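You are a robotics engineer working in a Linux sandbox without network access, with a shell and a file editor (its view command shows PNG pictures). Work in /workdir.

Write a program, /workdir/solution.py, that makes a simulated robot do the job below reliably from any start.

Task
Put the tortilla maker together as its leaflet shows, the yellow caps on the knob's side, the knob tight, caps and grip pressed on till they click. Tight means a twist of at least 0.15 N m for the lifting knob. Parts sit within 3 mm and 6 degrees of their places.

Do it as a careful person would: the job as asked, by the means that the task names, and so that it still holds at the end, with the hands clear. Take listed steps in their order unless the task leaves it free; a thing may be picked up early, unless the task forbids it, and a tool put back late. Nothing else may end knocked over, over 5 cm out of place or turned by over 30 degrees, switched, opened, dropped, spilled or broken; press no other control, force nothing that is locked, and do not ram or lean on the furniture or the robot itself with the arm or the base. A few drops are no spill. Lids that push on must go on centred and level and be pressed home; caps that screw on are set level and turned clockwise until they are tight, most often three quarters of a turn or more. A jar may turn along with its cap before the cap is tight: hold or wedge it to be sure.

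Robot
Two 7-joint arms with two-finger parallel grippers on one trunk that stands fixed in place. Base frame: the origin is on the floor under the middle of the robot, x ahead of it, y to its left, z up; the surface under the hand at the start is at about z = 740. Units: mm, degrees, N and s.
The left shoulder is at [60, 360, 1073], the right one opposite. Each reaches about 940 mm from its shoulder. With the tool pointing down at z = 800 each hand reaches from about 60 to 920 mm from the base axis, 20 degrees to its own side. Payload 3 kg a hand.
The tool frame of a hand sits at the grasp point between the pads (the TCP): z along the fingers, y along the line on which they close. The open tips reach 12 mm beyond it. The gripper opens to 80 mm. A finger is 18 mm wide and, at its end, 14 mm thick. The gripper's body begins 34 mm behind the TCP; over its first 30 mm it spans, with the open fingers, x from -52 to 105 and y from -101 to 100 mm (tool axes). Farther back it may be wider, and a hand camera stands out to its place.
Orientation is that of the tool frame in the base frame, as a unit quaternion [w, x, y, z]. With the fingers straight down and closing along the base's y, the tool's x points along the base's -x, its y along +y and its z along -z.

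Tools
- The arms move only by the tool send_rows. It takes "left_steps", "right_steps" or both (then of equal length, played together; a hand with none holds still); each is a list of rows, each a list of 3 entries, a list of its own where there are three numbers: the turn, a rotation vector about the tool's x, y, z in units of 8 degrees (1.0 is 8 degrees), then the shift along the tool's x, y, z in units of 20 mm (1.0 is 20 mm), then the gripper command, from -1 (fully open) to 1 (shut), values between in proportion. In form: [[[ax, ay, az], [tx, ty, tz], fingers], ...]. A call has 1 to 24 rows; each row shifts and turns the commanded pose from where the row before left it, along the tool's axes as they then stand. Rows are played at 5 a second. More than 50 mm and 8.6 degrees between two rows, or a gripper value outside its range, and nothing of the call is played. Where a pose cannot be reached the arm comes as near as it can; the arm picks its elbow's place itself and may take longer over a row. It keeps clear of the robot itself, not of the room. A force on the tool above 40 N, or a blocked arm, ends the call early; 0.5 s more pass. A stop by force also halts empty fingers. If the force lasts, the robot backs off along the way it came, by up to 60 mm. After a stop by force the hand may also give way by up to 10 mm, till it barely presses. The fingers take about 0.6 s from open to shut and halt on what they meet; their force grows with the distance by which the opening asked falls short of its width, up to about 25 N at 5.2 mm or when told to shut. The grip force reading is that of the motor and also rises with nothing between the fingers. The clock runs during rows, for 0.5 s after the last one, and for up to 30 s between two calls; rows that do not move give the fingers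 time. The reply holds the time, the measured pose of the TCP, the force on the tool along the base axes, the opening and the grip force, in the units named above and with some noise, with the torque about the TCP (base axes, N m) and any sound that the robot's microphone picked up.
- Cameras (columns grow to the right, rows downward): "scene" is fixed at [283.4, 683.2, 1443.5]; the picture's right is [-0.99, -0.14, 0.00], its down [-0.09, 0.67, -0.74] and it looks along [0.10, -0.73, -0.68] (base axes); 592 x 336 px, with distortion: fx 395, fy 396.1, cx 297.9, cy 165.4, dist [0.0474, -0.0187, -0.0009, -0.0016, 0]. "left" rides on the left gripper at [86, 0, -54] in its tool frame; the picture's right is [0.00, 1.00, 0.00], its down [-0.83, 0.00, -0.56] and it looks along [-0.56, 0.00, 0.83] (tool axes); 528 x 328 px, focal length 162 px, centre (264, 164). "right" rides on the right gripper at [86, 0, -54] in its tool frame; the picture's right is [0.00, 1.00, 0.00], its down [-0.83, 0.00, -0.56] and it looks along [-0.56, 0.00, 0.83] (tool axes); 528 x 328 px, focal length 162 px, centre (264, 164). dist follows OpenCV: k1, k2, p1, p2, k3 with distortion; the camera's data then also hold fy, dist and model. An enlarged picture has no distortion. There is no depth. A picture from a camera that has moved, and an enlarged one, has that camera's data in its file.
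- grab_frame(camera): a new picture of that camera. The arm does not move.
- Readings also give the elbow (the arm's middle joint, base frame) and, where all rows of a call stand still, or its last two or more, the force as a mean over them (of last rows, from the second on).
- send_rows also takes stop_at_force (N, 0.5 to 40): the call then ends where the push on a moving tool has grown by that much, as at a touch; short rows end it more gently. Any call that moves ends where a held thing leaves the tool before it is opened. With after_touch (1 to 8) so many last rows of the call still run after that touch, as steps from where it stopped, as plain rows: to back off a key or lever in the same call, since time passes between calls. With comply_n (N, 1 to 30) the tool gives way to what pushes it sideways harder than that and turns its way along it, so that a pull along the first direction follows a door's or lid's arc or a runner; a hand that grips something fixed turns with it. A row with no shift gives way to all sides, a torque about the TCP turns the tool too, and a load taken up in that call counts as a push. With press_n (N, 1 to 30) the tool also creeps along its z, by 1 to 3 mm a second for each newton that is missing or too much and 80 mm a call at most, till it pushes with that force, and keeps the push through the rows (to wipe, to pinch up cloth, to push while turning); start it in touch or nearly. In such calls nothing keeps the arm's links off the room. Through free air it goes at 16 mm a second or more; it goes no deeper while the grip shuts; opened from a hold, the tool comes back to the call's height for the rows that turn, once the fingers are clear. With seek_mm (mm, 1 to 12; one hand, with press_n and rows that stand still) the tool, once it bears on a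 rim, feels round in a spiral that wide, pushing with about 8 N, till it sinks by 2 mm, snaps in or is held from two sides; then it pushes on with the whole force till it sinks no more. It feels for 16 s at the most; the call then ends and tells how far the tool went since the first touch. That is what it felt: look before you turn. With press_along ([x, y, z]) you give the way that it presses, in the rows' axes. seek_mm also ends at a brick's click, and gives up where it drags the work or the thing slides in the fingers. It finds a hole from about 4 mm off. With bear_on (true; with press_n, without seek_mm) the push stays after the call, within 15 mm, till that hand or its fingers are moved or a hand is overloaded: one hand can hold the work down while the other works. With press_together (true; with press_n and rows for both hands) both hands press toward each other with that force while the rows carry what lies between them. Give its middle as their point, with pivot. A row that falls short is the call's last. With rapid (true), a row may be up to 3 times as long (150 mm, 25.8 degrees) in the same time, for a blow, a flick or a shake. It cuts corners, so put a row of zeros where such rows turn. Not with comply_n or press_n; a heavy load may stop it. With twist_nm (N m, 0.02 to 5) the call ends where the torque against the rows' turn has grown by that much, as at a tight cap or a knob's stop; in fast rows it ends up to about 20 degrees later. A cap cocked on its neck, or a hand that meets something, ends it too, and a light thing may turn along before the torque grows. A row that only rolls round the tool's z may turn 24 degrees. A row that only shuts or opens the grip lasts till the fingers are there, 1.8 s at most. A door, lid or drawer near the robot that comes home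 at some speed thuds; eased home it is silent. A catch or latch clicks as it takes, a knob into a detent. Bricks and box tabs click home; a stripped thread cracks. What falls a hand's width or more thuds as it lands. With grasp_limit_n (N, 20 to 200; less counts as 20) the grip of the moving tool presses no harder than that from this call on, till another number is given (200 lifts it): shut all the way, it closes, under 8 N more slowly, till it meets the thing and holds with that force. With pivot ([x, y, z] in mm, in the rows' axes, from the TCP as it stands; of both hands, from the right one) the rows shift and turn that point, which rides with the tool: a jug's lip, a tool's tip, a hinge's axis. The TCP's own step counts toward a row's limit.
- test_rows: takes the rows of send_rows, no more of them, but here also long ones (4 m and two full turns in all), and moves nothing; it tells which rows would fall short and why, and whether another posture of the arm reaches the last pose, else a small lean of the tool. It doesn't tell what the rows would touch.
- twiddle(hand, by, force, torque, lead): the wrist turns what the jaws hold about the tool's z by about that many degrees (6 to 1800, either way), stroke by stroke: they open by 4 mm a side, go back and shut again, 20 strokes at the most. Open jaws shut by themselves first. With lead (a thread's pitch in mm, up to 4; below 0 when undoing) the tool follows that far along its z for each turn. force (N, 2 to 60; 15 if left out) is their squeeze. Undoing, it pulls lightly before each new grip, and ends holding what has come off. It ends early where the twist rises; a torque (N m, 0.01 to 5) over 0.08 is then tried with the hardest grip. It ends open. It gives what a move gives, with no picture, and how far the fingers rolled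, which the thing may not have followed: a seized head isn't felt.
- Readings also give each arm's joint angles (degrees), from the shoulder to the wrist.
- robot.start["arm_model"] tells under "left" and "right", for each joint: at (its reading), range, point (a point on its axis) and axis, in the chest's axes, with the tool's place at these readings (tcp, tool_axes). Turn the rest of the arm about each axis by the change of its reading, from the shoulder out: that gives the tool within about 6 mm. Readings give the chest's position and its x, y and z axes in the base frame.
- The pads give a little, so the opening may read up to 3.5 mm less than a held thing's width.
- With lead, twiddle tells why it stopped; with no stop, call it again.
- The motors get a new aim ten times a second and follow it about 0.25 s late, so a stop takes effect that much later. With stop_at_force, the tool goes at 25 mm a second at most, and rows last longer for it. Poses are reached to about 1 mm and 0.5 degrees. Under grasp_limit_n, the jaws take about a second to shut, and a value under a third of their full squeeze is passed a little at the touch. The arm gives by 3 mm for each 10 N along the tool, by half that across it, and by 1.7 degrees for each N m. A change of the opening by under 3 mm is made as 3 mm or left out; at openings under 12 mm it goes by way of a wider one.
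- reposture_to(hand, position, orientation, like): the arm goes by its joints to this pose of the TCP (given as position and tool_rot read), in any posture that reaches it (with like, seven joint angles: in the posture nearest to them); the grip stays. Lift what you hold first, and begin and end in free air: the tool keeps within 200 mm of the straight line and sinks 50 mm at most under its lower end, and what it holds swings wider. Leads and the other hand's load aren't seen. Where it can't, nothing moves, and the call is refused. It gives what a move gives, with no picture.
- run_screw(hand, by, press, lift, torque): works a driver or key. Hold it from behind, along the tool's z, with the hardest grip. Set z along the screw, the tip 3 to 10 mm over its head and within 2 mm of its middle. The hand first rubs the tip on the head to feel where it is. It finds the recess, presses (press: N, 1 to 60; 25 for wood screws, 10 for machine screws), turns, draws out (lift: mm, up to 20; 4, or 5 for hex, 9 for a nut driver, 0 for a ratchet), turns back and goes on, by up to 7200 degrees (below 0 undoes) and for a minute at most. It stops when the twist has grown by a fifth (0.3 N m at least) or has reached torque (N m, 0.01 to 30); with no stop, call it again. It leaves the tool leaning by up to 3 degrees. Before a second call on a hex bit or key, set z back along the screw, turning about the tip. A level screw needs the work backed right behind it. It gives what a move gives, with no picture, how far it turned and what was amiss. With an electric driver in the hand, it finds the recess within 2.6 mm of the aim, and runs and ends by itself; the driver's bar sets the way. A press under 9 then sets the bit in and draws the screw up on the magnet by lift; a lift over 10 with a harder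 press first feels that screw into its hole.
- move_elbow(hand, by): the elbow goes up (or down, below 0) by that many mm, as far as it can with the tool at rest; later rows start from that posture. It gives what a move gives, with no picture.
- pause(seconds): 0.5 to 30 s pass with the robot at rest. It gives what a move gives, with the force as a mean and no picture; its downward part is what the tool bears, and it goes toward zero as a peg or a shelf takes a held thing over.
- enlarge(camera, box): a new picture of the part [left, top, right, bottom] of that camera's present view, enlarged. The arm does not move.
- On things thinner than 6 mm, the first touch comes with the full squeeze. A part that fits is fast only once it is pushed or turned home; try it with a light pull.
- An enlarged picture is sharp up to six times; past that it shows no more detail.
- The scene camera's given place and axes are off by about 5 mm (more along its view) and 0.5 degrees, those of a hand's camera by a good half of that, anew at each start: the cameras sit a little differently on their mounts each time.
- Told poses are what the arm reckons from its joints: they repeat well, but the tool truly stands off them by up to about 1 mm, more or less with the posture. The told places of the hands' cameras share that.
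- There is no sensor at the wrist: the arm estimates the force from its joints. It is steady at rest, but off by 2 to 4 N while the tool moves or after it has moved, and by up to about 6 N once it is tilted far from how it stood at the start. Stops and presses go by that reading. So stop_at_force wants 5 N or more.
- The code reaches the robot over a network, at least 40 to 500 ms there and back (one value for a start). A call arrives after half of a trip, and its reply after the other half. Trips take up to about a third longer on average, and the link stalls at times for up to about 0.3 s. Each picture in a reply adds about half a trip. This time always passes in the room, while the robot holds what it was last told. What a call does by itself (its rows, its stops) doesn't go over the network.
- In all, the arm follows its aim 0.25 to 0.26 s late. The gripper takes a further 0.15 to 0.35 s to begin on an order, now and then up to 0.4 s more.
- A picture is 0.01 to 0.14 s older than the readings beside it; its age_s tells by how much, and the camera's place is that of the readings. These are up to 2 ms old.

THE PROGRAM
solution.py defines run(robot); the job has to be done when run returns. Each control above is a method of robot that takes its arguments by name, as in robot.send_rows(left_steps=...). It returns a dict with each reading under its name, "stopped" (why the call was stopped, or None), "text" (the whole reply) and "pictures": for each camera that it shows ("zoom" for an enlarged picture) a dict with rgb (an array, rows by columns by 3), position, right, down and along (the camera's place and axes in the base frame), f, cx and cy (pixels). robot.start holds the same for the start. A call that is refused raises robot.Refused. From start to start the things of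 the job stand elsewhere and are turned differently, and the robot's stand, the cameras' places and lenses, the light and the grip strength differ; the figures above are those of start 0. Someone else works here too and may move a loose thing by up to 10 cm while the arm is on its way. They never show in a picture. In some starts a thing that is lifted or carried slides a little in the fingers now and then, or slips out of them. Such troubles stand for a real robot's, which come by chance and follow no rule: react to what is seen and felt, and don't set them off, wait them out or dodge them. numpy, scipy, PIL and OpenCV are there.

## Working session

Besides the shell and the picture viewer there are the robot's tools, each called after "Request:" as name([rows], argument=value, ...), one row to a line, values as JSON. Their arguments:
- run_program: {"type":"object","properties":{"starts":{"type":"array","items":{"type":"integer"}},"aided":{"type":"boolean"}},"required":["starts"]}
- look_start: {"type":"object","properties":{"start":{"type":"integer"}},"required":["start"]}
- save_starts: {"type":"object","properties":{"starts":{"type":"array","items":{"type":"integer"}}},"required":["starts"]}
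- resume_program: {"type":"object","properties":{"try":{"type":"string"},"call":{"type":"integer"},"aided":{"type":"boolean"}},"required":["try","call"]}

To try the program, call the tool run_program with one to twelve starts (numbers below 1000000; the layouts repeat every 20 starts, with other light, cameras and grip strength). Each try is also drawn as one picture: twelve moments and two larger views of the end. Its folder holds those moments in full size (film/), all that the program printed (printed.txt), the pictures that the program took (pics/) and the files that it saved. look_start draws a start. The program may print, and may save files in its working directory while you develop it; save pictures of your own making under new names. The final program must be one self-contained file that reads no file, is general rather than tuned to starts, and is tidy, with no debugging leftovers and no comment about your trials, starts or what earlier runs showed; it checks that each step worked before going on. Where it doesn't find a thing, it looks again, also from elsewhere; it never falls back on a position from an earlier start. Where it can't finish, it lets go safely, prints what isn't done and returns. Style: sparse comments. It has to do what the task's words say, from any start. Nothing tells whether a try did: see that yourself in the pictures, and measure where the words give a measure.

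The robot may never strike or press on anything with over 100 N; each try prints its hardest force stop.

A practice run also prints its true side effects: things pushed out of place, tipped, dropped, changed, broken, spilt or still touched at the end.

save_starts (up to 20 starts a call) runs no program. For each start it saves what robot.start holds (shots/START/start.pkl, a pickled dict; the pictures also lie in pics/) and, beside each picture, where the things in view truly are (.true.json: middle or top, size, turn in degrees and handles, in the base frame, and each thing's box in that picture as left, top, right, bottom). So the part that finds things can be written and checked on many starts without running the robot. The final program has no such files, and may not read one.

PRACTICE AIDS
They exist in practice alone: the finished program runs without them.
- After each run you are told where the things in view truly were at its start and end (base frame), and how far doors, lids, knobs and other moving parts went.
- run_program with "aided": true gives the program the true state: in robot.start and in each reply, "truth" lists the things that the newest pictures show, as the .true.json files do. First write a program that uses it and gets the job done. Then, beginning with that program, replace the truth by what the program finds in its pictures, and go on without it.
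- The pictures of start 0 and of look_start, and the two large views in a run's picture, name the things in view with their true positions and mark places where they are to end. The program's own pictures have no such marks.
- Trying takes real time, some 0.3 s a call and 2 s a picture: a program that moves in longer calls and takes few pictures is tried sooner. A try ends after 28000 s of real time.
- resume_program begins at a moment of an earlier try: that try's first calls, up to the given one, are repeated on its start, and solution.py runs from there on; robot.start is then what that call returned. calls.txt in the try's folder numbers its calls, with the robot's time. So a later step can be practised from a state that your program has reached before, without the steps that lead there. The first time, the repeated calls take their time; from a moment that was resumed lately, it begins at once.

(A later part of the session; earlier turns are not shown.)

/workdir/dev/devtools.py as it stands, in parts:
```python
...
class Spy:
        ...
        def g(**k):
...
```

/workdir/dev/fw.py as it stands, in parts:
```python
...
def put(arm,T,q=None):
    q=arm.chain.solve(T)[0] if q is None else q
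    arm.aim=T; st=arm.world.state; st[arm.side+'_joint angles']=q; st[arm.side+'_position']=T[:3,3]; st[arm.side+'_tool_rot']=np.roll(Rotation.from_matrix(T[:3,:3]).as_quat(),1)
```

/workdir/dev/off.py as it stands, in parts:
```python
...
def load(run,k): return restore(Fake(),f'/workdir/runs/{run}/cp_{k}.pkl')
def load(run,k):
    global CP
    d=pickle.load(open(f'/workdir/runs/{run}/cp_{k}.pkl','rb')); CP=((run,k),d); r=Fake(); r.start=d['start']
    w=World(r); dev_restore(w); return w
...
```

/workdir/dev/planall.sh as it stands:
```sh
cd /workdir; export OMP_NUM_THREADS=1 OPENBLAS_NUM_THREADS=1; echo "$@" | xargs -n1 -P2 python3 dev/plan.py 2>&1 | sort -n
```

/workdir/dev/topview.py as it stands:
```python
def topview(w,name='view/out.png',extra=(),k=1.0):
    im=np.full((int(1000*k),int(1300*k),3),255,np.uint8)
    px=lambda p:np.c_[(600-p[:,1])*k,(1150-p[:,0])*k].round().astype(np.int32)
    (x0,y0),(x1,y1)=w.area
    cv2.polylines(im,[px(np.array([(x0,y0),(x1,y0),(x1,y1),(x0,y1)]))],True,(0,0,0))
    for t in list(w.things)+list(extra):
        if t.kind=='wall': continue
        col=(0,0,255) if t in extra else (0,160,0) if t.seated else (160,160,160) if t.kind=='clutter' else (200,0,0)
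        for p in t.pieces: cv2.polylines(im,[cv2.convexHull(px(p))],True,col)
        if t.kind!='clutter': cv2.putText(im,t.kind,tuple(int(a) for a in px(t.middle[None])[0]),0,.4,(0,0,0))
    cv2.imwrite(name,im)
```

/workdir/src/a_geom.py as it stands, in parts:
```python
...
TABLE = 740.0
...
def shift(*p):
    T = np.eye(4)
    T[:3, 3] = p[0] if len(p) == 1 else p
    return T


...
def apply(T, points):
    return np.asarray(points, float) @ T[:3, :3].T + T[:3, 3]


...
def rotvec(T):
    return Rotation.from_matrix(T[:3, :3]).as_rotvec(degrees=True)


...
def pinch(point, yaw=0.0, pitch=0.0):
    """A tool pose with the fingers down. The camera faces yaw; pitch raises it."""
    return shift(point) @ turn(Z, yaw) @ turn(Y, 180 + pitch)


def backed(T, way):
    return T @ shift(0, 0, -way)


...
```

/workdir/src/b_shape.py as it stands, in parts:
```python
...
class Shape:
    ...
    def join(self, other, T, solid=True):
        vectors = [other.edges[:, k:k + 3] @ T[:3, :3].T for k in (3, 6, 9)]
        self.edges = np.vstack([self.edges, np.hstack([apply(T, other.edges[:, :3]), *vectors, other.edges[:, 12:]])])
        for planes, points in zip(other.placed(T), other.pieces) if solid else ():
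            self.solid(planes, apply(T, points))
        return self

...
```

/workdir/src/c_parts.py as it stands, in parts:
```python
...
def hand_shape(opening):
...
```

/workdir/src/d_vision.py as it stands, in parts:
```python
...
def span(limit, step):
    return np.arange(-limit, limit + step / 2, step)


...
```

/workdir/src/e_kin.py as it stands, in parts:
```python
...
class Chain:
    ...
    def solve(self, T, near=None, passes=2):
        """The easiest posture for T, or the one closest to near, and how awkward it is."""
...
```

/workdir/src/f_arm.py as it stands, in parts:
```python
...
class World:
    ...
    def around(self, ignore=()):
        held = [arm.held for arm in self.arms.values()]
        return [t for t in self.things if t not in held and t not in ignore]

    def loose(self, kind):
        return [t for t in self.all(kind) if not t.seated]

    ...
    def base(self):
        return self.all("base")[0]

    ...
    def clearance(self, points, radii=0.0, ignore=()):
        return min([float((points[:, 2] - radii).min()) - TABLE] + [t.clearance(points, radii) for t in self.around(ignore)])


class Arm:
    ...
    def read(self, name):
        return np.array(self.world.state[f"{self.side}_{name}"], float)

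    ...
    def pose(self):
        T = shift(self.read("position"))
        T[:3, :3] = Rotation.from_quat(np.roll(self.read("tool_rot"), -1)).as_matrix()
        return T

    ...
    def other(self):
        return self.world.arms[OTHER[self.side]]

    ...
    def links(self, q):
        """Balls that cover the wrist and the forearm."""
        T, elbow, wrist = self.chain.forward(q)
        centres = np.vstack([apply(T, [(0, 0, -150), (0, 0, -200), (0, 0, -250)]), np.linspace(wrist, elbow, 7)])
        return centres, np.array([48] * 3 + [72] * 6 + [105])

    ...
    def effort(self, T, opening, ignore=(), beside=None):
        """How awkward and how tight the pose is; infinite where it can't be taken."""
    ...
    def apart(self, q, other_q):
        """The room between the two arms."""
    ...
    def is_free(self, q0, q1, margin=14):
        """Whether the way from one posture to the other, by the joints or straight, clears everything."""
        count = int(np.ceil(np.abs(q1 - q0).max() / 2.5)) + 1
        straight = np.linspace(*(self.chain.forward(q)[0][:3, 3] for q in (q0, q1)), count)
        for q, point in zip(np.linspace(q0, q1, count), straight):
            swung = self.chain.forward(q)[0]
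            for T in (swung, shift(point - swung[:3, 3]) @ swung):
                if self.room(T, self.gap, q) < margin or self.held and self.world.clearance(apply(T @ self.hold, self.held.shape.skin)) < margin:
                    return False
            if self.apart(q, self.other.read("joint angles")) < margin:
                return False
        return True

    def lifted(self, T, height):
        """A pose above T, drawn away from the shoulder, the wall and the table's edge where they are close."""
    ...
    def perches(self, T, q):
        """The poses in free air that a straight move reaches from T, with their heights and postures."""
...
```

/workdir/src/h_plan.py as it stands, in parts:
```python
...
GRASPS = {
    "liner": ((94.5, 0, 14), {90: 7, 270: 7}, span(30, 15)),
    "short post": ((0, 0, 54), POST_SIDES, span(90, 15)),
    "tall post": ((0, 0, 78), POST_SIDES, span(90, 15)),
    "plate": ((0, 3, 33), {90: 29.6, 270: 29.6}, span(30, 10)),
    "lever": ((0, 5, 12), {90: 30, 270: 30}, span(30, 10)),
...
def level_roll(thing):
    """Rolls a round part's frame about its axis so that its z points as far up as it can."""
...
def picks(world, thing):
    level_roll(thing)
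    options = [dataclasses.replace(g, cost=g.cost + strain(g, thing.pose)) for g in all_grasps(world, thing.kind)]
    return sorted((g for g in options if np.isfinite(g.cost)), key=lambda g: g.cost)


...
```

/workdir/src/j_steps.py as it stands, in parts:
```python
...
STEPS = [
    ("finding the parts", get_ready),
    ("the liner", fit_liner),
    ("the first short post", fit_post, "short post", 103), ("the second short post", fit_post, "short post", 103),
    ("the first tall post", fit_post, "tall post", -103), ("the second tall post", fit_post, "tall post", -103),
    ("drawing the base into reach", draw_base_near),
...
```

View /workdir/view/out.png

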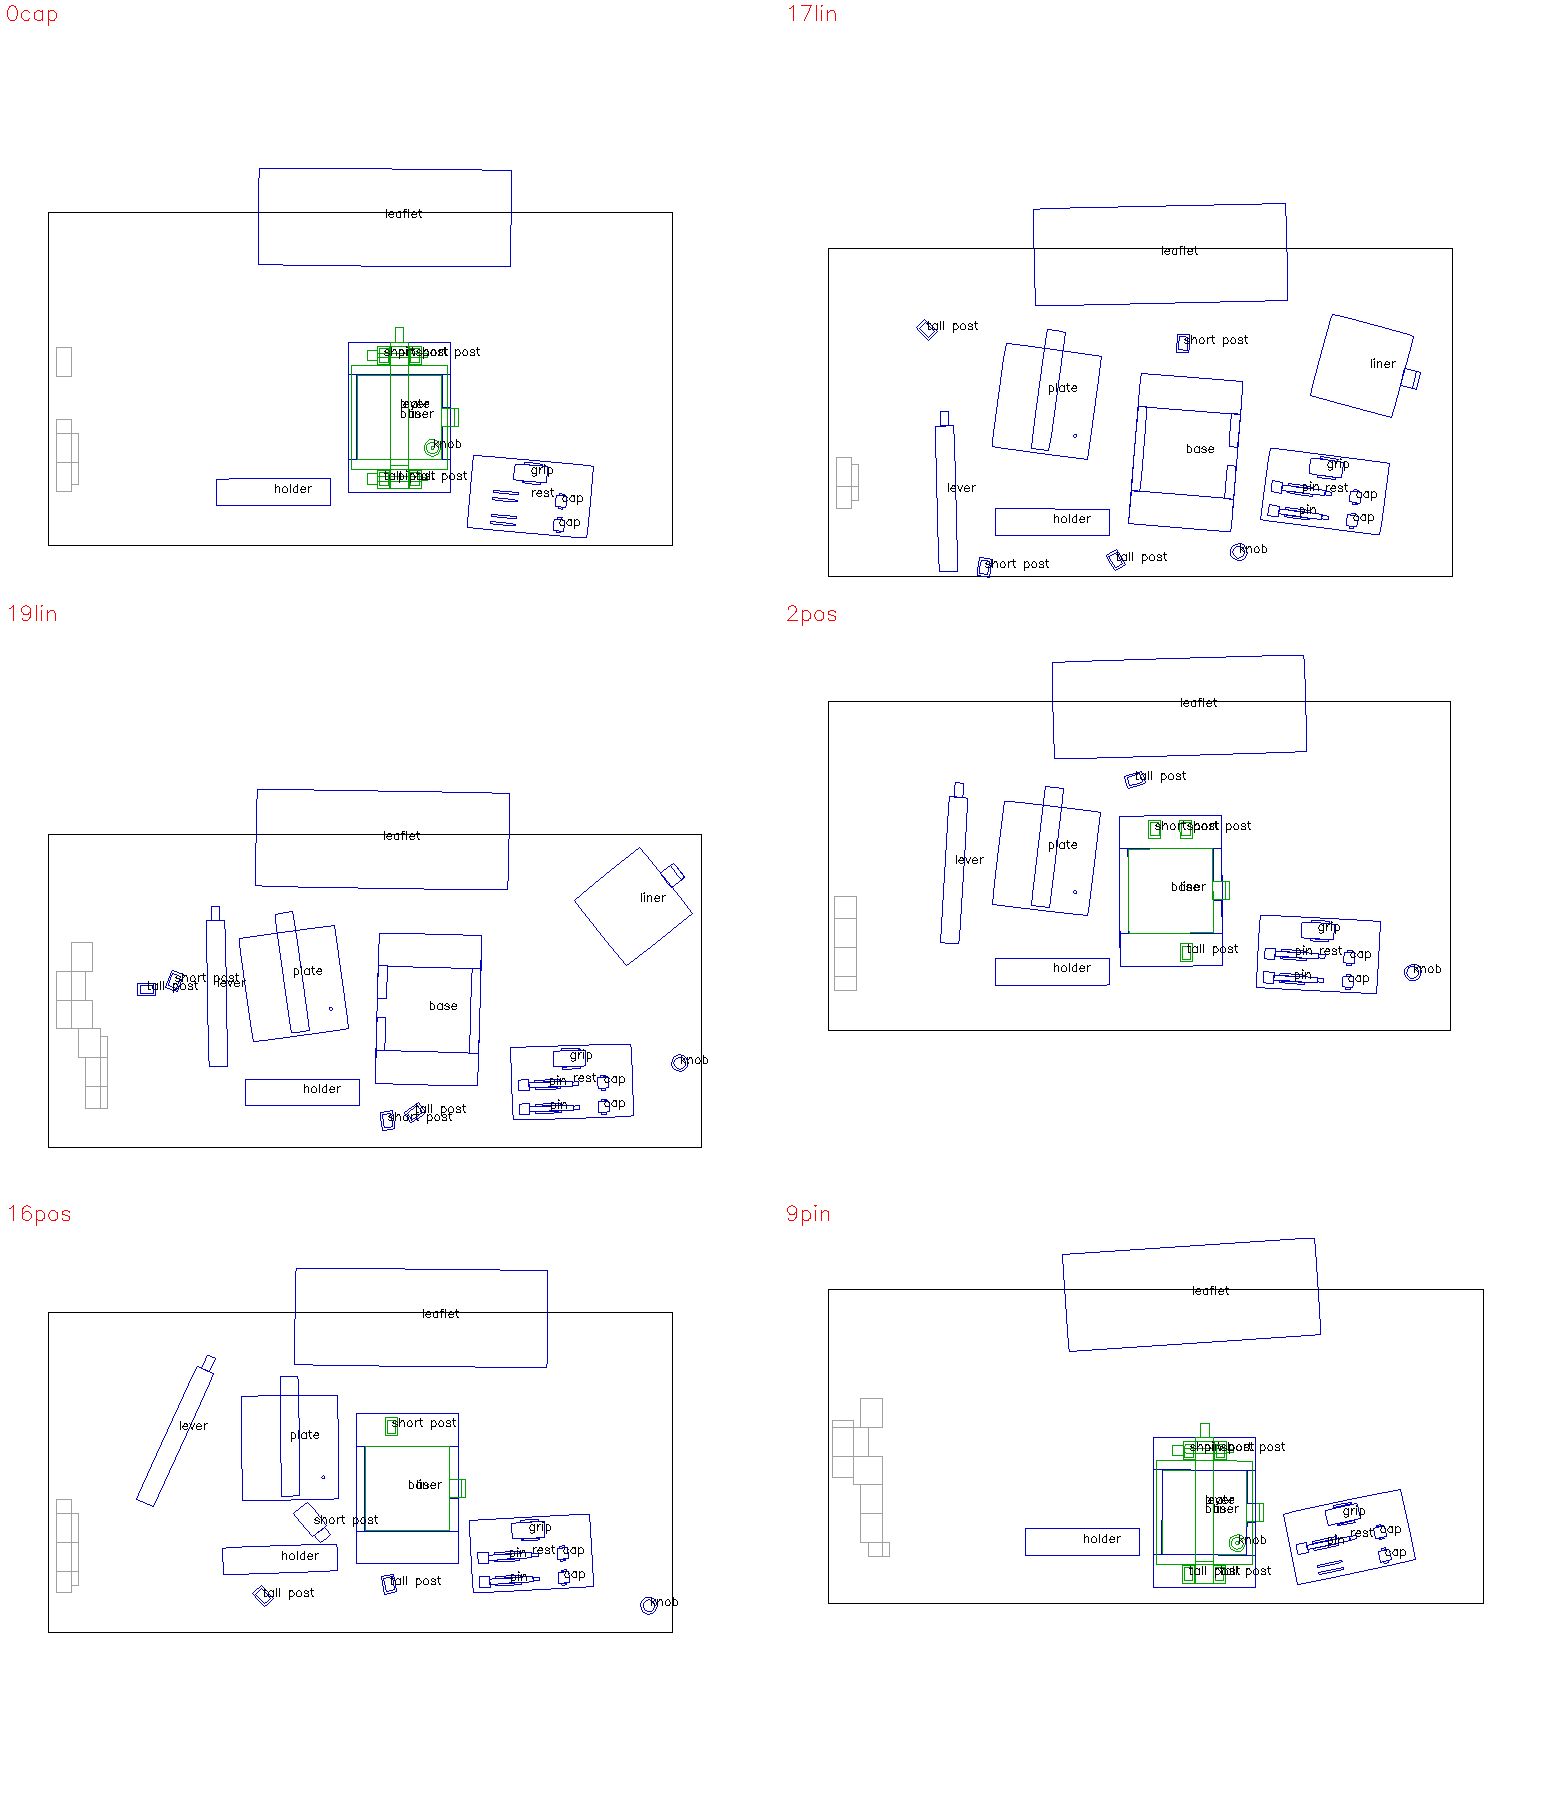

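```bash
cd /workdir && cat >> dev/off.py <<'E'
def reason(arm,T,opening,ignore=()):
    w=arm.world; q,cost=arm.chain.solve(T,passes=1)
    if q is None: return 'ik'
    if arm.apart(q,arm.other.home_joints)<15: return 'apart'
    pieces=hand_shape(round(opening)).pieces; c,s=arm.links(q)
    for n,p,r in (('fing',apply(T,np.vstack(pieces[:6])),0),('body',apply(T,np.vstack(pieces[6:])),2),('wrist',c[:3],s[:3]+10),('fore',c[3:-1],s[3:-1]+10),('elbow',c[-1:],s[-1:]+10)):
        if (p[:,2]-r).min()-TABLE<.8: return n+'-table'
        for t in w.around(ignore):
            if (d:=t.clearance(p,r))<.8: return f'{n}-{t.kind[:5]}{d:.0f}'
    return f'{arm.effort(T,opening,ignore):.0f}'
def table(w,thing,pose=None,way=3,ignore=()):
    level_roll(thing); pose=thing.pose if pose is None else pose
    point,widths,pitches=GRASPS[thing.kind][:3]
    for arm in w.arms.values():
        for yaw,width in widths.items():
            o=[]
            for p in pitches:
                T=pose@backed(pinch(point,yaw,p),way)
                if T[2,2]<=-.45 and abs(T[2,1])<=.55: o.append(f'{p:.0f}:'+reason(arm,T,width+8,ignore))
            if o: print(' ',arm.side[0],yaw,' '.join(o))
E
cat > /tmp/t.py <<'E'
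exec(open('dev/fw.py').read())
for n,k in [('17lin','liner'),('19lin','liner'),('2pos','tall post'),('16pos','short post'),('9pin','pin'),('0cap','cap')]:
    w=load('plan',n); t=w.loose(k)[0]; print(n,t.middle,w.area[0]); table(w,t)
    if k=='liner': print('goal'); table(w,t,w.base.pose@shift(0,0,20),ignore=[t])
    if k=='pin': print('goal',w.base.pose[:3,3]); table(w,t,w.base.pose@shift(-54,-103,80),ignore=[t]); table(w,t,w.base.pose@shift(-154,-103,80),ignore=[t])
E
python3 /tmp/t.py
```

```text
17lin [ 537.7  -382.43  750.5 ] [ 190 -520]
  l 90 -30:ik -15:ik 0:ik 15:ik 30:ik
  l 270 -30:ik -15:ik 0:ik 15:ik 30:ik
  r 90 -30:fing-liner-2 -15:fing-liner-0 0:body-wall-16 15:fing-liner-0 30:fing-liner-2
  r 270 -30:fing-liner-2 -15:fing-liner-0 0:body-wall-16 15:fing-liner-0 30:fing-liner-2
goal
  l 90 -30:body-base-2 -15:2 0:2 15:2 30:2
  l 270 -30:body-base-2 -15:2 0:2 15:2 30:3
  r 90 -30:body-base-2 -15:1 0:1 15:1 30:2
  r 270 -30:body-base-2 -15:1 0:1 15:1 30:3
19lin [ 648.2  -465.32  750.5 ] [ 238 -568]
  l 90 -30:ik -15:ik 0:ik 15:ik 30:ik
  l 270 -30:ik -15:ik 0:ik 15:ik 30:ik
  r 90 -30:fing-liner-2 -15:fing-liner-0 0:body-wall-28 15:fing-liner-0 30:fing-liner-2
  r 270 -30:ik -15:fing-liner-0 0:body-wall-28 15:fing-liner-0 30:fing-liner-2
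goal
  l 90 -30:body-base-2 -15:1 0:1 15:1 30:3
  l 270 -30:body-base-2 -15:1 0:1 15:1 30:2
  r 90 -30:body-base-2 -15:1 0:1 15:1 30:3
  r 270 -30:body-base-2 -15:1 0:1 15:1 30:2
2pos [851.19   9.39 784.5 ] [ 434 -516]
  l 0 -60:ik -45:ik -30:ik -15:ik 0:ik 15:ik 30:ik 45:ik 60:ik
  l 90 -60:ik -45:ik -30:ik -15:ik 0:ik 15:ik 30:ik 45:ik 60:ik
  l 180 -60:ik -45:ik -30:ik -15:ik 0:ik 15:ik 30:ik 45:ik 60:ik
  l 270 -60:ik -45:ik -30:ik -15:ik 0:ik 15:ik 30:ik 45:ik 60:ik
  r 0 -60:ik -45:ik -30:ik -15:ik 0:ik 15:ik 30:ik 45:ik 60:ik
  r 90 -60:ik -45:ik -30:ik -15:ik 0:ik 15:ik 30:ik 45:ik 60:ik
  r 180 -60:ik -45:ik -30:ik -15:ik 0:ik 15:ik 30:ik 45:ik 60:ik
  r 270 -60:ik -45:ik -30:ik -15:ik 0:ik 15:ik 30:ik 45:ik 60:ik
16pos [612.11  78.71 749.5 ] [ 430 -520]
  l 0 -90:fing-plate-4 -75:fing-table -60:fing-table -45:fing-table -30:ik
  l 180 30:ik 45:fing-table 60:fing-table 75:fing-table 90:fing-plate-4
  r 0 -90:fing-plate-4 -75:ik -60:ik -45:ik -30:ik
  r 180 30:ik 45:ik 60:ik 75:ik 90:fing-plate-4
9pin [ 578.39 -310.48  754.5 ] [ 478 -572]
  l 0 -20:fing-rest-2 -10:ik 0:ik 10:ik 20:ik
  r 0 -20:fing-rest-2 -10:fing-rest-1 0:fing-rest1 10:fing-rest-1 20:fing-rest-2
goal [ 630.   -106.62  739.5 ]
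  l 0 -20:fing-tall -0 -10:fing-tall 1 0:2 10:fing-tall 1 20:fing-tall -0
  r 0 -20:fing-tall -0 -10:fing-tall 1 0:4 10:fing-tall 1 20:fing-tall -0
  l 0 -20:0 -10:0 0:0 10:0 20:0
  r 0 -20:5 -10:6 0:5 10:2 20:1
0cap [ 275.45 -330.67  754.5 ] [ 242 -520]
  l 180 -20:ik -10:fing-rest-1 0:fing-rest-1 10:fing-rest-0 20:fing-rest-1
  r 180 -20:fing-rest-1 -10:fing-rest-1 0:fing-rest-1 10:fing-rest-0 20:fing-rest-1
```

```bash
cd /workdir && cat > /tmp/t.py <<'E'
import sys; sys.argv=sys.argv[:1]
exec(open('dev/plan.py').read())
_route=Arm.route
def route(self,T):
    try: return _route(self,T)
    except Failed:
        A=self.perches(self.aim,self.read('joint angles')); B=self.perches(T,self.chain.solve(T)[0])
        print('route fail',self.side,self.aim[:3,3],self.read('joint angles'),T[:3,3],self.chain.solve(T)[0],[a[0] for a in A],[b[0] for b in B])
        if A and B: print(why(self,A[-1][2],B[-1][2]),A[-1][2],B[-1][2])
        for P,q in ((self.aim,self.read('joint angles')),(T,self.chain.solve(T)[0])):
            for h in (0,25,50,80,120):
                t=self.chain.solve(self.lifted(P,h),q)[0]; print(h,t,t is not None and why(self,t,t))
        raise
Arm.route=route
for n,st in [('9pin',12),('0cap',14),('9cap',14)]:
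    w=load('plan',n); OUT=[]
    for a in w.arms.values(): a.held=None; put(a,a.home)
    try: STEPS[st][1](w,*STEPS[st][2:])
    except (Done,Failed) as e: print(n,OUT,repr(e))
w=load('plan','2pos'); t=w.loose('tall post')[0]; print(rotvec(t.pose)); print(w.arms['left'].chain.low,w.arms['left'].chain.high)
E
python3 /tmp/t.py
```

```text
9pin [] Failed('no way to bring the pin to its place')
route fail right [ 450. -370. 1200.] [ -1.54 -30.71   0.02 129.9    0.01  80.81  -1.5 ] [ 314.44 -343.73  812.6 ] [  -7.38   13.26   -9.38  154.65 -139.35  -18.52   39.25] [0, 25, 50, 80, 120, 170, 230] [0, 25, 50]
{('hand', 'wall'): -28} [ -1.55 -16.57   0.02  81.48   0.   115.09  -1.5 ] [   1.98    4.6   -14.4   153.05 -154.11  -26.08   59.1 ]
0 [ -1.54 -30.71   0.02 129.9    0.01  80.81  -1.5 ] {}
25 [ -1.54 -30.34   0.02 125.96   0.01  84.38  -1.5 ] {}
50 [ -1.54 -29.7    0.02 121.78   0.01  87.93  -1.5 ] {}
80 [ -1.54 -28.59   0.02 116.43   0.01  92.17  -1.5 ] {}
120 [ -1.54 -26.52   0.02 108.65   0.01  97.88  -1.5 ] {}
0 [  -7.38   13.26   -9.38  154.65 -139.35  -18.52   39.25] {}
25 [   3.8    11.84  -16.84  149.31 -146.15  -24.44   50.85] {}
50 [ 57.87 -31.41 -76.92 170.57 -48.59  28.12 -55.8 ] {('links', 'wall'): -81}
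80 [ 56.41 -31.82 -69.07 166.33 -38.04  32.84 -60.55] {('links', 'wall'): -72}
120 [ 54.78 -30.52 -61.04 160.07 -26.92  38.55 -65.85] {('links', 'wall'): -57}
0cap ['r12'] Failed('no free way for the right arm')
9cap ['r4', 'VIA(678,62)', 'r4', 'VIA(678,62)', 'r4', 'VIA(678,62)', 'r4', 'VIA(678,62)'] Failed('no way to bring the cap to its place')
[ 0.    0.   18.19]
[-164.  -99. -164.    6. -164.  -33. -209.] [164.  99. 164. 174. 164. 179. 119.]
```

```bash
cd /workdir && cat > /tmp/t.py <<'E'
import sys; sys.argv=sys.argv[:1]
exec(open('dev/plan.py').read())
w=load('plan','9pin'); t=w.loose('pin')[0]
table(w,t,way=5.5); table(w,t,way=8)
print([(g.arm.side,g.cost) for g in picks(w,t)])
for x in w.things: print(x.kind,x.pose[:3,3],rotvec(x.pose)) if x.kind in('pin','cap','rest') else 0
w=load('plan','2pos'); t=w.loose('tall post')[0]
for a in w.arms.values():
  for yaw in (0,90,180,270):
    for p in span(60,15):
        T=t.pose@backed(pinch((0,0,78),yaw,p),3); d=np.linalg.norm(T[:3, 3] - 207 * T[:3, 2] - a.chain.shoulder)
        if d<810: print(a.side,yaw,p,round(d),a.chain.solve(T))
E
python3 /tmp/t.py
```

```text
  l 0 -20:fing-rest0 -10:ik 0:ik 10:ik 20:ik
  r 0 -20:fing-rest0 -10:body-knob-0 0:body-knob-0 10:2 20:fing-rest0
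  l 0 -20:body-plate-11 -10:ik 0:ik 10:ik 20:ik
  r 0 -20:body-plate-11 -10:body-knob-1 0:body-knob0 10:1 20:2
[('right', np.float64(3.375243750208326)), ('right', np.float64(3.443063800180711)), ('right', np.float64(4.449450988748707))]
rest [ 589.38 -347.86  739.5 ] [  0.     0.   -78.02]
pin [733.26 -53.12 796.5 ] [  0.     0.   -90.28]
pin [ 567.77 -260.44  754.5 ] [  0.     0.   -78.02]
cap [ 556.24 -398.85  754.5 ] [  0.     0.   -78.02]
cap [ 595.37 -390.55  754.5 ] [  0.     0.   -78.02]
left 0 -60.0 756 (None, inf)
left 0 -45.0 769 (None, inf)
left 0 -30.0 794 (None, inf)
left 90 30.0 802 (None, inf)
left 90 45.0 781 (None, inf)
left 90 60.0 771 (None, inf)
left 180 30.0 794 (None, inf)
left 180 45.0 769 (None, inf)
left 180 60.0 756 (None, inf)
left 270 -60.0 771 (None, inf)
left 270 -45.0 781 (None, inf)
left 270 -30.0 802 (None, inf)
right 0 -60.0 709 (None, inf)
right 0 -45.0 734 (None, inf)
right 0 -30.0 772 (None, inf)
right 180 30.0 772 (None, inf)
right 180 45.0 734 (None, inf)
right 180 60.0 709 (None, inf)
```

```bash
cd /workdir && cat src/e_find.py; sed -n '/^def trace_all/,$p' src/d_vision.py
```

```text
# ---------------------------------------------------------------- finding things

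def table_tint(views):
    """The table's colour: the warmer half of the brighter half of what lies on its plane."""
    spots = np.stack(np.meshgrid(span(180, 12) + 650, span(480, 12), TABLE), -1).reshape(-1, 3)
    samples = []
    for view in views:
        uv = view.project(spots)
        u, v = uv[view.inside(uv)].round().astype(int).T
        if len(u) > 50:
            samples.append(view.chroma[v, u][view.smooth[v, u, 1] >= np.median(view.smooth[v, u, 1])])
    samples = np.vstack(samples)
    tint = np.median(samples[samples[:, 1] > np.median(samples[:, 1])], 0)
    for _ in range(3):
        tint = samples[np.linalg.norm(samples - tint, axis=1) < 0.08].mean(0)
    return tint


COLOUR = {"base": "walnut", "plate": "walnut", "lever": "walnut", "tall post": "walnut", "short post": "walnut",
          "leaflet": "white", "liner": "white", "holder": "shade", "rest": "other", "grip": "red", "knob": "red",
          "cap": "yellow", "pin": "steel"}
UPRIGHT = np.eye(4)
POST_STANCES = [UPRIGHT, turn(Y, 90), turn(X, 90), turn(X, 180)]
STANCES = {"leaflet": [turn(Y, 30)], "lever": [UPRIGHT, turn(Y, 90)], "short post": POST_STANCES, "tall post": POST_STANCES,
           "cap": [UPRIGHT, turn(Y, 90), turn(Y, -90)], "grip": [UPRIGHT, turn(Y, -90)], "knob": [UPRIGHT, turn(Y, 74), turn(Y, 180)]}
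LOOKALIKES = {"base": [turn(Z, 180)], "plate": [turn(Z, 180)], "liner": [turn(Z, a) for a in (90, 180, 270)],
              "lever": [shift(0, 7, 0) @ turn(Z, 180), shift(0, 31, 0) @ turn(Z, 180)],
              "short post": [shift(0, 0, 66) @ turn(X, 180)], "tall post": [shift(0, 0, 90) @ turn(X, 180)],
              "cap": [shift(17.4, 0, 0) @ turn(Z, 180)], "grip": [shift(57, 0, 0) @ turn(Z, 180)]}
REGION = np.array([(150, -660), (1100, 520)])
CELL = 4


def hull(views, colour, corner, size, known=(), cell=CELL, doubt=0.02):
    """For each cell of a grid (z, x, y), the share of the views in which it has the colour."""
    hits, votes = np.zeros((2, size[2], size[0], size[1]), np.float32)
    for view in views:
        mask = view.mask(colour)
        explained = view.cover([p for t in known if colour in ("vivid", "other", COLOUR.get(t.kind)) for p in t.pieces], 2)
        screened = view.cover([p for t in known for p in t.pieces], 1)
        weight = np.where(explained, 0.05, np.where(screened & ~mask, 0.3, 1.0)) * ~view.cover(view.hand.pieces[:7], 5)
        layers = np.dstack([weight * np.where(explained, 0.4, mask), weight]).astype(np.float32)
        lens = np.array([(view.f, 0, view.centre[0]), (0, view.f, view.centre[1]), (0, 0, 1)]) @ inv(view.pose)[:3]
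        for k in range(size[2]):
            to_pixels = np.c_[cell * lens[:, 1], cell * lens[:, 0], lens @ (*corner[:2], corner[2] + cell * k, 1)]
            warped = cv2.warpPerspective(layers, to_pixels, (size[1], size[0]), flags=cv2.INTER_NEAREST | cv2.WARP_INVERSE_MAP)
            hits[k] += warped[..., 0]
            votes[k] += warped[..., 1]
    return hits / (votes + doubt)


@functools.cache
def probes(kind, stance):
    """A stance set on the floor, and points that should and should not have the thing's colour."""
    shape = SHAPES[kind]
    T = STANCES.get(kind, [UPRIGHT])[stance]
    if kind == "leaflet":
        foot = np.outer(span(205, 10), Y) + Z
        ends = np.array([(x, y, 1) for x in range(3, 20, 2) for y in (-200, 200)])
        return raised(T, 5), np.vstack([foot + 6 * X, ends]), np.vstack([foot - 6 * X, ends * (1, 1.15, 1)])
    if kind == "rest":
        loads = [(-81, -43), (-81, -3), (52, -43), (52, -3), (-20, 39), (20, 39)]
        gaps = [(x, y) for x in (-81, -20, 52) for y in (-23, 16, -62)] + [(85, -43), (85, -3), (-60, 39), (60, 39)]
        return T, *(np.array([(x + d, y + e, 16) for x, y in spots for d in (-4, 4) for e in (-3, 3)]) for spots in (loads, gaps))
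    T = T @ shift(-shape.skin.mean(0))
    T = raised(T, -apply(T, shape.skin)[:, 2].min())
    if kind == "holder":
        holes = np.array([(x + dx, dy, 21) for x in (-72, -24, 24, 72) for dx in (-4, 4) for dy in (-7, 0, 7)])
        return T, holes, np.vstack([holes + 17 * X, holes - 17 * X])
    skin, solids = apply(T, shape.skin), shape.placed(T)
    points = np.random.default_rng(0).uniform(skin.min(0) - (9, 9, 0), skin.max(0) + 9, (40000, 3))
    gap, lateral = clearances(points, solids), clearances(points * (1, 1, 0), [p[np.abs(p[:, 2]) < 0.9] for p in solids])
    return T, points[gap < -0.7][:160], points[(gap > 4) & (gap < 9) & (lateral > -10)][:160]


def alike(kind, A, B, shift_limit, turn_limit):
    shape = SHAPES[kind]
    if np.linalg.norm(apply(A, shape.middle) - apply(B, shape.middle)) > shift_limit:
        return False
    if kind in ROUND:
        return lean(A[:3, :3] @ ROUND[kind], B[:3, :3] @ ROUND[kind]) < turn_limit
    return min(angle(A @ twin, B) for twin in twins(kind)) < turn_limit


def guesses(grid, corner, kind, levels, count):
    """The poses at which the thing best fills the coloured cells."""
    shape = SHAPES[kind]
    large = np.linalg.norm(shape.hi - shape.lo) > 150
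    pad = 60 if large else 20
    padded = np.pad(grid, ((0, 26), (pad, pad), (pad, pad)), "edge")
    strides = np.array(padded.strides)[[1, 2, 0]] // padded.itemsize
    yaws = span(40, 2) if kind == "leaflet" else range(0, 360, 4 if large else 15)
    found = []
    for stance, level in itertools.product(range(len(STANCES.get(kind, [UPRIGHT]))), levels):
        pose, inner, outer = probes(kind, stance)
        layer = grid[min(int((level + inner[:, 2].mean()) / CELL), len(grid) - 1)]
        cells = np.argwhere(cv2.dilate(layer, None, iterations=9 if kind in ("holder", "rest") else 1) > 0.55)
        cells = cells[(cells % 2 == 0).all(1)] if large else cells
        for yaw in yaws if len(cells) else ():
            spun = shift(CELL / 2, CELL / 2, level) @ turn(Z, yaw)
            filled, spilt = (padded.ravel()[((cells + pad) @ strides[:2])[:, None] + (apply(spun, p) // CELL).astype(int) @ strides]
                             for p in (inner, outer))
            score = filled.mean(1) - 0.6 * spilt.mean(1)
            found += [(score[k], (*(corner[:2] + CELL * cells[k]), TABLE + level), yaw, pose) for k in np.argsort(-score)[:3]]
    best = []
    for score, place, yaw, pose in sorted(found, key=lambda f: -f[0]):
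        if len(best) == count or score < 0.3 or best and score < best[0][0] - 0.15:
            break
        T = shift(place) @ turn(Z, yaw) @ pose
        if not any(alike(kind, T, U, 15, 25) for _, U in best):
            best.append((score, T))
    return best


def sharpest(views, thing, count=5):
    points = thing.points
    shares = [v.inside(v.project(points)).mean() for v in views]
    showing = [v for v, share in zip(views, shares) if share > 0.4 * max(shares)]
    return sorted(showing, key=lambda v: np.linalg.norm(v.pose[:3, 3] - thing.middle) / v.f)[:count]


def screens_for(thing, known):
    return [s for t in known if t is not thing and t.kind in SHAPES and t.clearance(thing.points, cap=90) < 90 for s in t.solids]


def grounded(thing):
    """The pose set exactly level on the table or on the rest; None where the thing doesn't lie so."""
    up = max(np.vstack([thing.pose[:3, :3].T, -thing.pose[:3, :3].T]), key=lambda axis: axis[2])
    T = shift(thing.middle) @ turn(unit(np.cross(up, Z)), lean(up, Z)) @ shift(-thing.middle) @ thing.pose
    drop = min(apply(T, thing.shape.skin)[:, 2].min() - TABLE - np.array([-0.5, 5.5]), key=abs)
    return raised(T, -drop) if lean(up, Z) < 2.5 and abs(drop) < 2.5 else None


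def settle(views, thing, known):
    """Takes a rough pose to the best one near it. Returns how well that is borne out."""
    views, screens, shape = sharpest(views, thing), screens_for(thing, known), thing.shape
    large = np.linalg.norm(shape.hi - shape.lo) > 150
    slide = span(15, 3) if large else span(6, 2)
    moves = moves_about(shift(thing.middle), slide, slide, 0, 0, 0, span(2, 2) if large else span(14, 7))
    T = moves[np.argmax(sweep(views, shape, thing.pose, moves, 1.5, screens))] @ thing.pose
    results = [fit(views, shape, T, (6, 6, 0, 0, 0, 6), (4, 2, 1.2), screens)]
    if results[0][1] < 0.85 and thing.kind not in ("rest", "holder", "leaflet"):
        T, score = fit(views, shape, T, (6, 6, 6, 10, 10, 10), (6, 4, 3, 2, 1.2), screens)
        results.append((T, score - 0.04))
    room = lambda points: min([t.clearance(points) for t in known if t.kind in SHAPES] + [points[:, 2].min() - TABLE])
    thing.pose, score = max([(T, score * (room(apply(T, shape.skin)) > -6)) for T, score in results], key=lambda r: r[1])
    return score


def search(views, kind, known, area, levels=(0,)):
    """The likeliest thing of this kind in the area that is not yet known, and how sure that is."""
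    corner = np.r_[area[0], TABLE + CELL / 2]
    height = max(levels) + (100 if kind in ("tall post", "short post", "grip") else 52)
    grid = hull(views, COLOUR[kind], corner, (np.r_[area[1] - area[0], height] // CELL).astype(int).tolist(), known)
    best, top, filled = None, 0.0, 0.0
    for filling, T in guesses(grid, corner, kind, levels, 12):
        thing = Thing(kind, T)
        score = settle(views, thing, known)
        if score + filling > top + filled:
            best, top, filled = thing, score, filling
        if top > 0.88:
            break
    for T in [best.pose @ other for other in LOOKALIKES.get(kind, ())] if best else ():
        thing = Thing(kind, T)
        score = settle(views, thing, known)
        if score > top:
            best, top = thing, score
    return best, top


def table_area(views):
    size = (np.ptp(REGION, axis=0) // CELL).tolist()
    top = hull(views, "table", np.r_[REGION[0], TABLE], size + [1])[0] > 0.5
    top = cv2.morphologyEx(top.astype(np.uint8), cv2.MORPH_OPEN, np.ones((5, 5)))
    rows = top.mean(1) > 0.25
    return np.array([REGION[0] + CELL * np.array([rows.argmax(), (top[rows].mean(0) > 0.15).argmax()]), REGION[1]])


def clutter(views, known, area, cell=12):
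    """Blocks around whatever else stands on the table."""
    corner = np.r_[area[0], TABLE + cell / 2]
    grid = hull(views, "vivid", corner, (np.ptp(area, axis=0) // cell).astype(int).tolist() + [12], known, cell, 1.0) > 0.72
    points = corner + cell * np.argwhere(grid & grid[:4].any(0))[:, [1, 2, 0]]
    points = points[clearances(points, [s for t in known for s in t.solids]) > 22]
    tiles = points[:, :2] // (4 * cell)
    groups = [points[(tiles == tile).all(1)] for tile in np.unique(tiles, axis=0)]
    shape = Shape()
    for group in (g for g in groups if len(g) > 3):
        shape.block((*(group.min(0)[:2] - cell / 2), TABLE), group.max(0) + cell / 2, 24)
    return [Thing("clutter", np.eye(4), shape)] if shape.solids else []


def trace_all(views, shape, T, reach, screens=()):
    return [t for t in (v.trace(shape, T, reach, screens) for v in views) if t]


def support(views, shape, T, screens=(), tolerance=0.6):
    """The share of the shape's visible edges that the pictures bear out."""
    traces = trace_all(views, shape, T, 1.5 * tolerance, screens)
    if not traces or len(gather(traces, "rows")) < 8:
        return 0.0
    close = np.abs(gather(traces, "offset")) < np.maximum(tolerance / gather(traces, "size"), 1.0)
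    return float(np.average(close * gather(traces, "sure"), weights=gather(traces, "weight")))


def fit(views, shape, T, sigma, reaches=(4, 2, 1, 0.5), screens=(), axes=None):
    """Moves the shape onto its edges. sigma is its freedom along and about the axes (default: the base's)."""
    axes = shift(apply(T, shape.skin.mean(0))) if axes is None else axes
    rest = inv(axes) @ T
    x = np.zeros(6)
    for reach in reaches:
        traces = trace_all(views, shape, axes @ motion(x) @ rest, reach, screens)
        if traces:
            x = robust_step(lambda v: misses(traces, axes @ motion(v) @ rest), x, np.array(sigma, float), traces)
    T = axes @ motion(x) @ rest
    return T, support(views, shape, T, screens, max(0.6, 0.6 * reaches[-1]))
```

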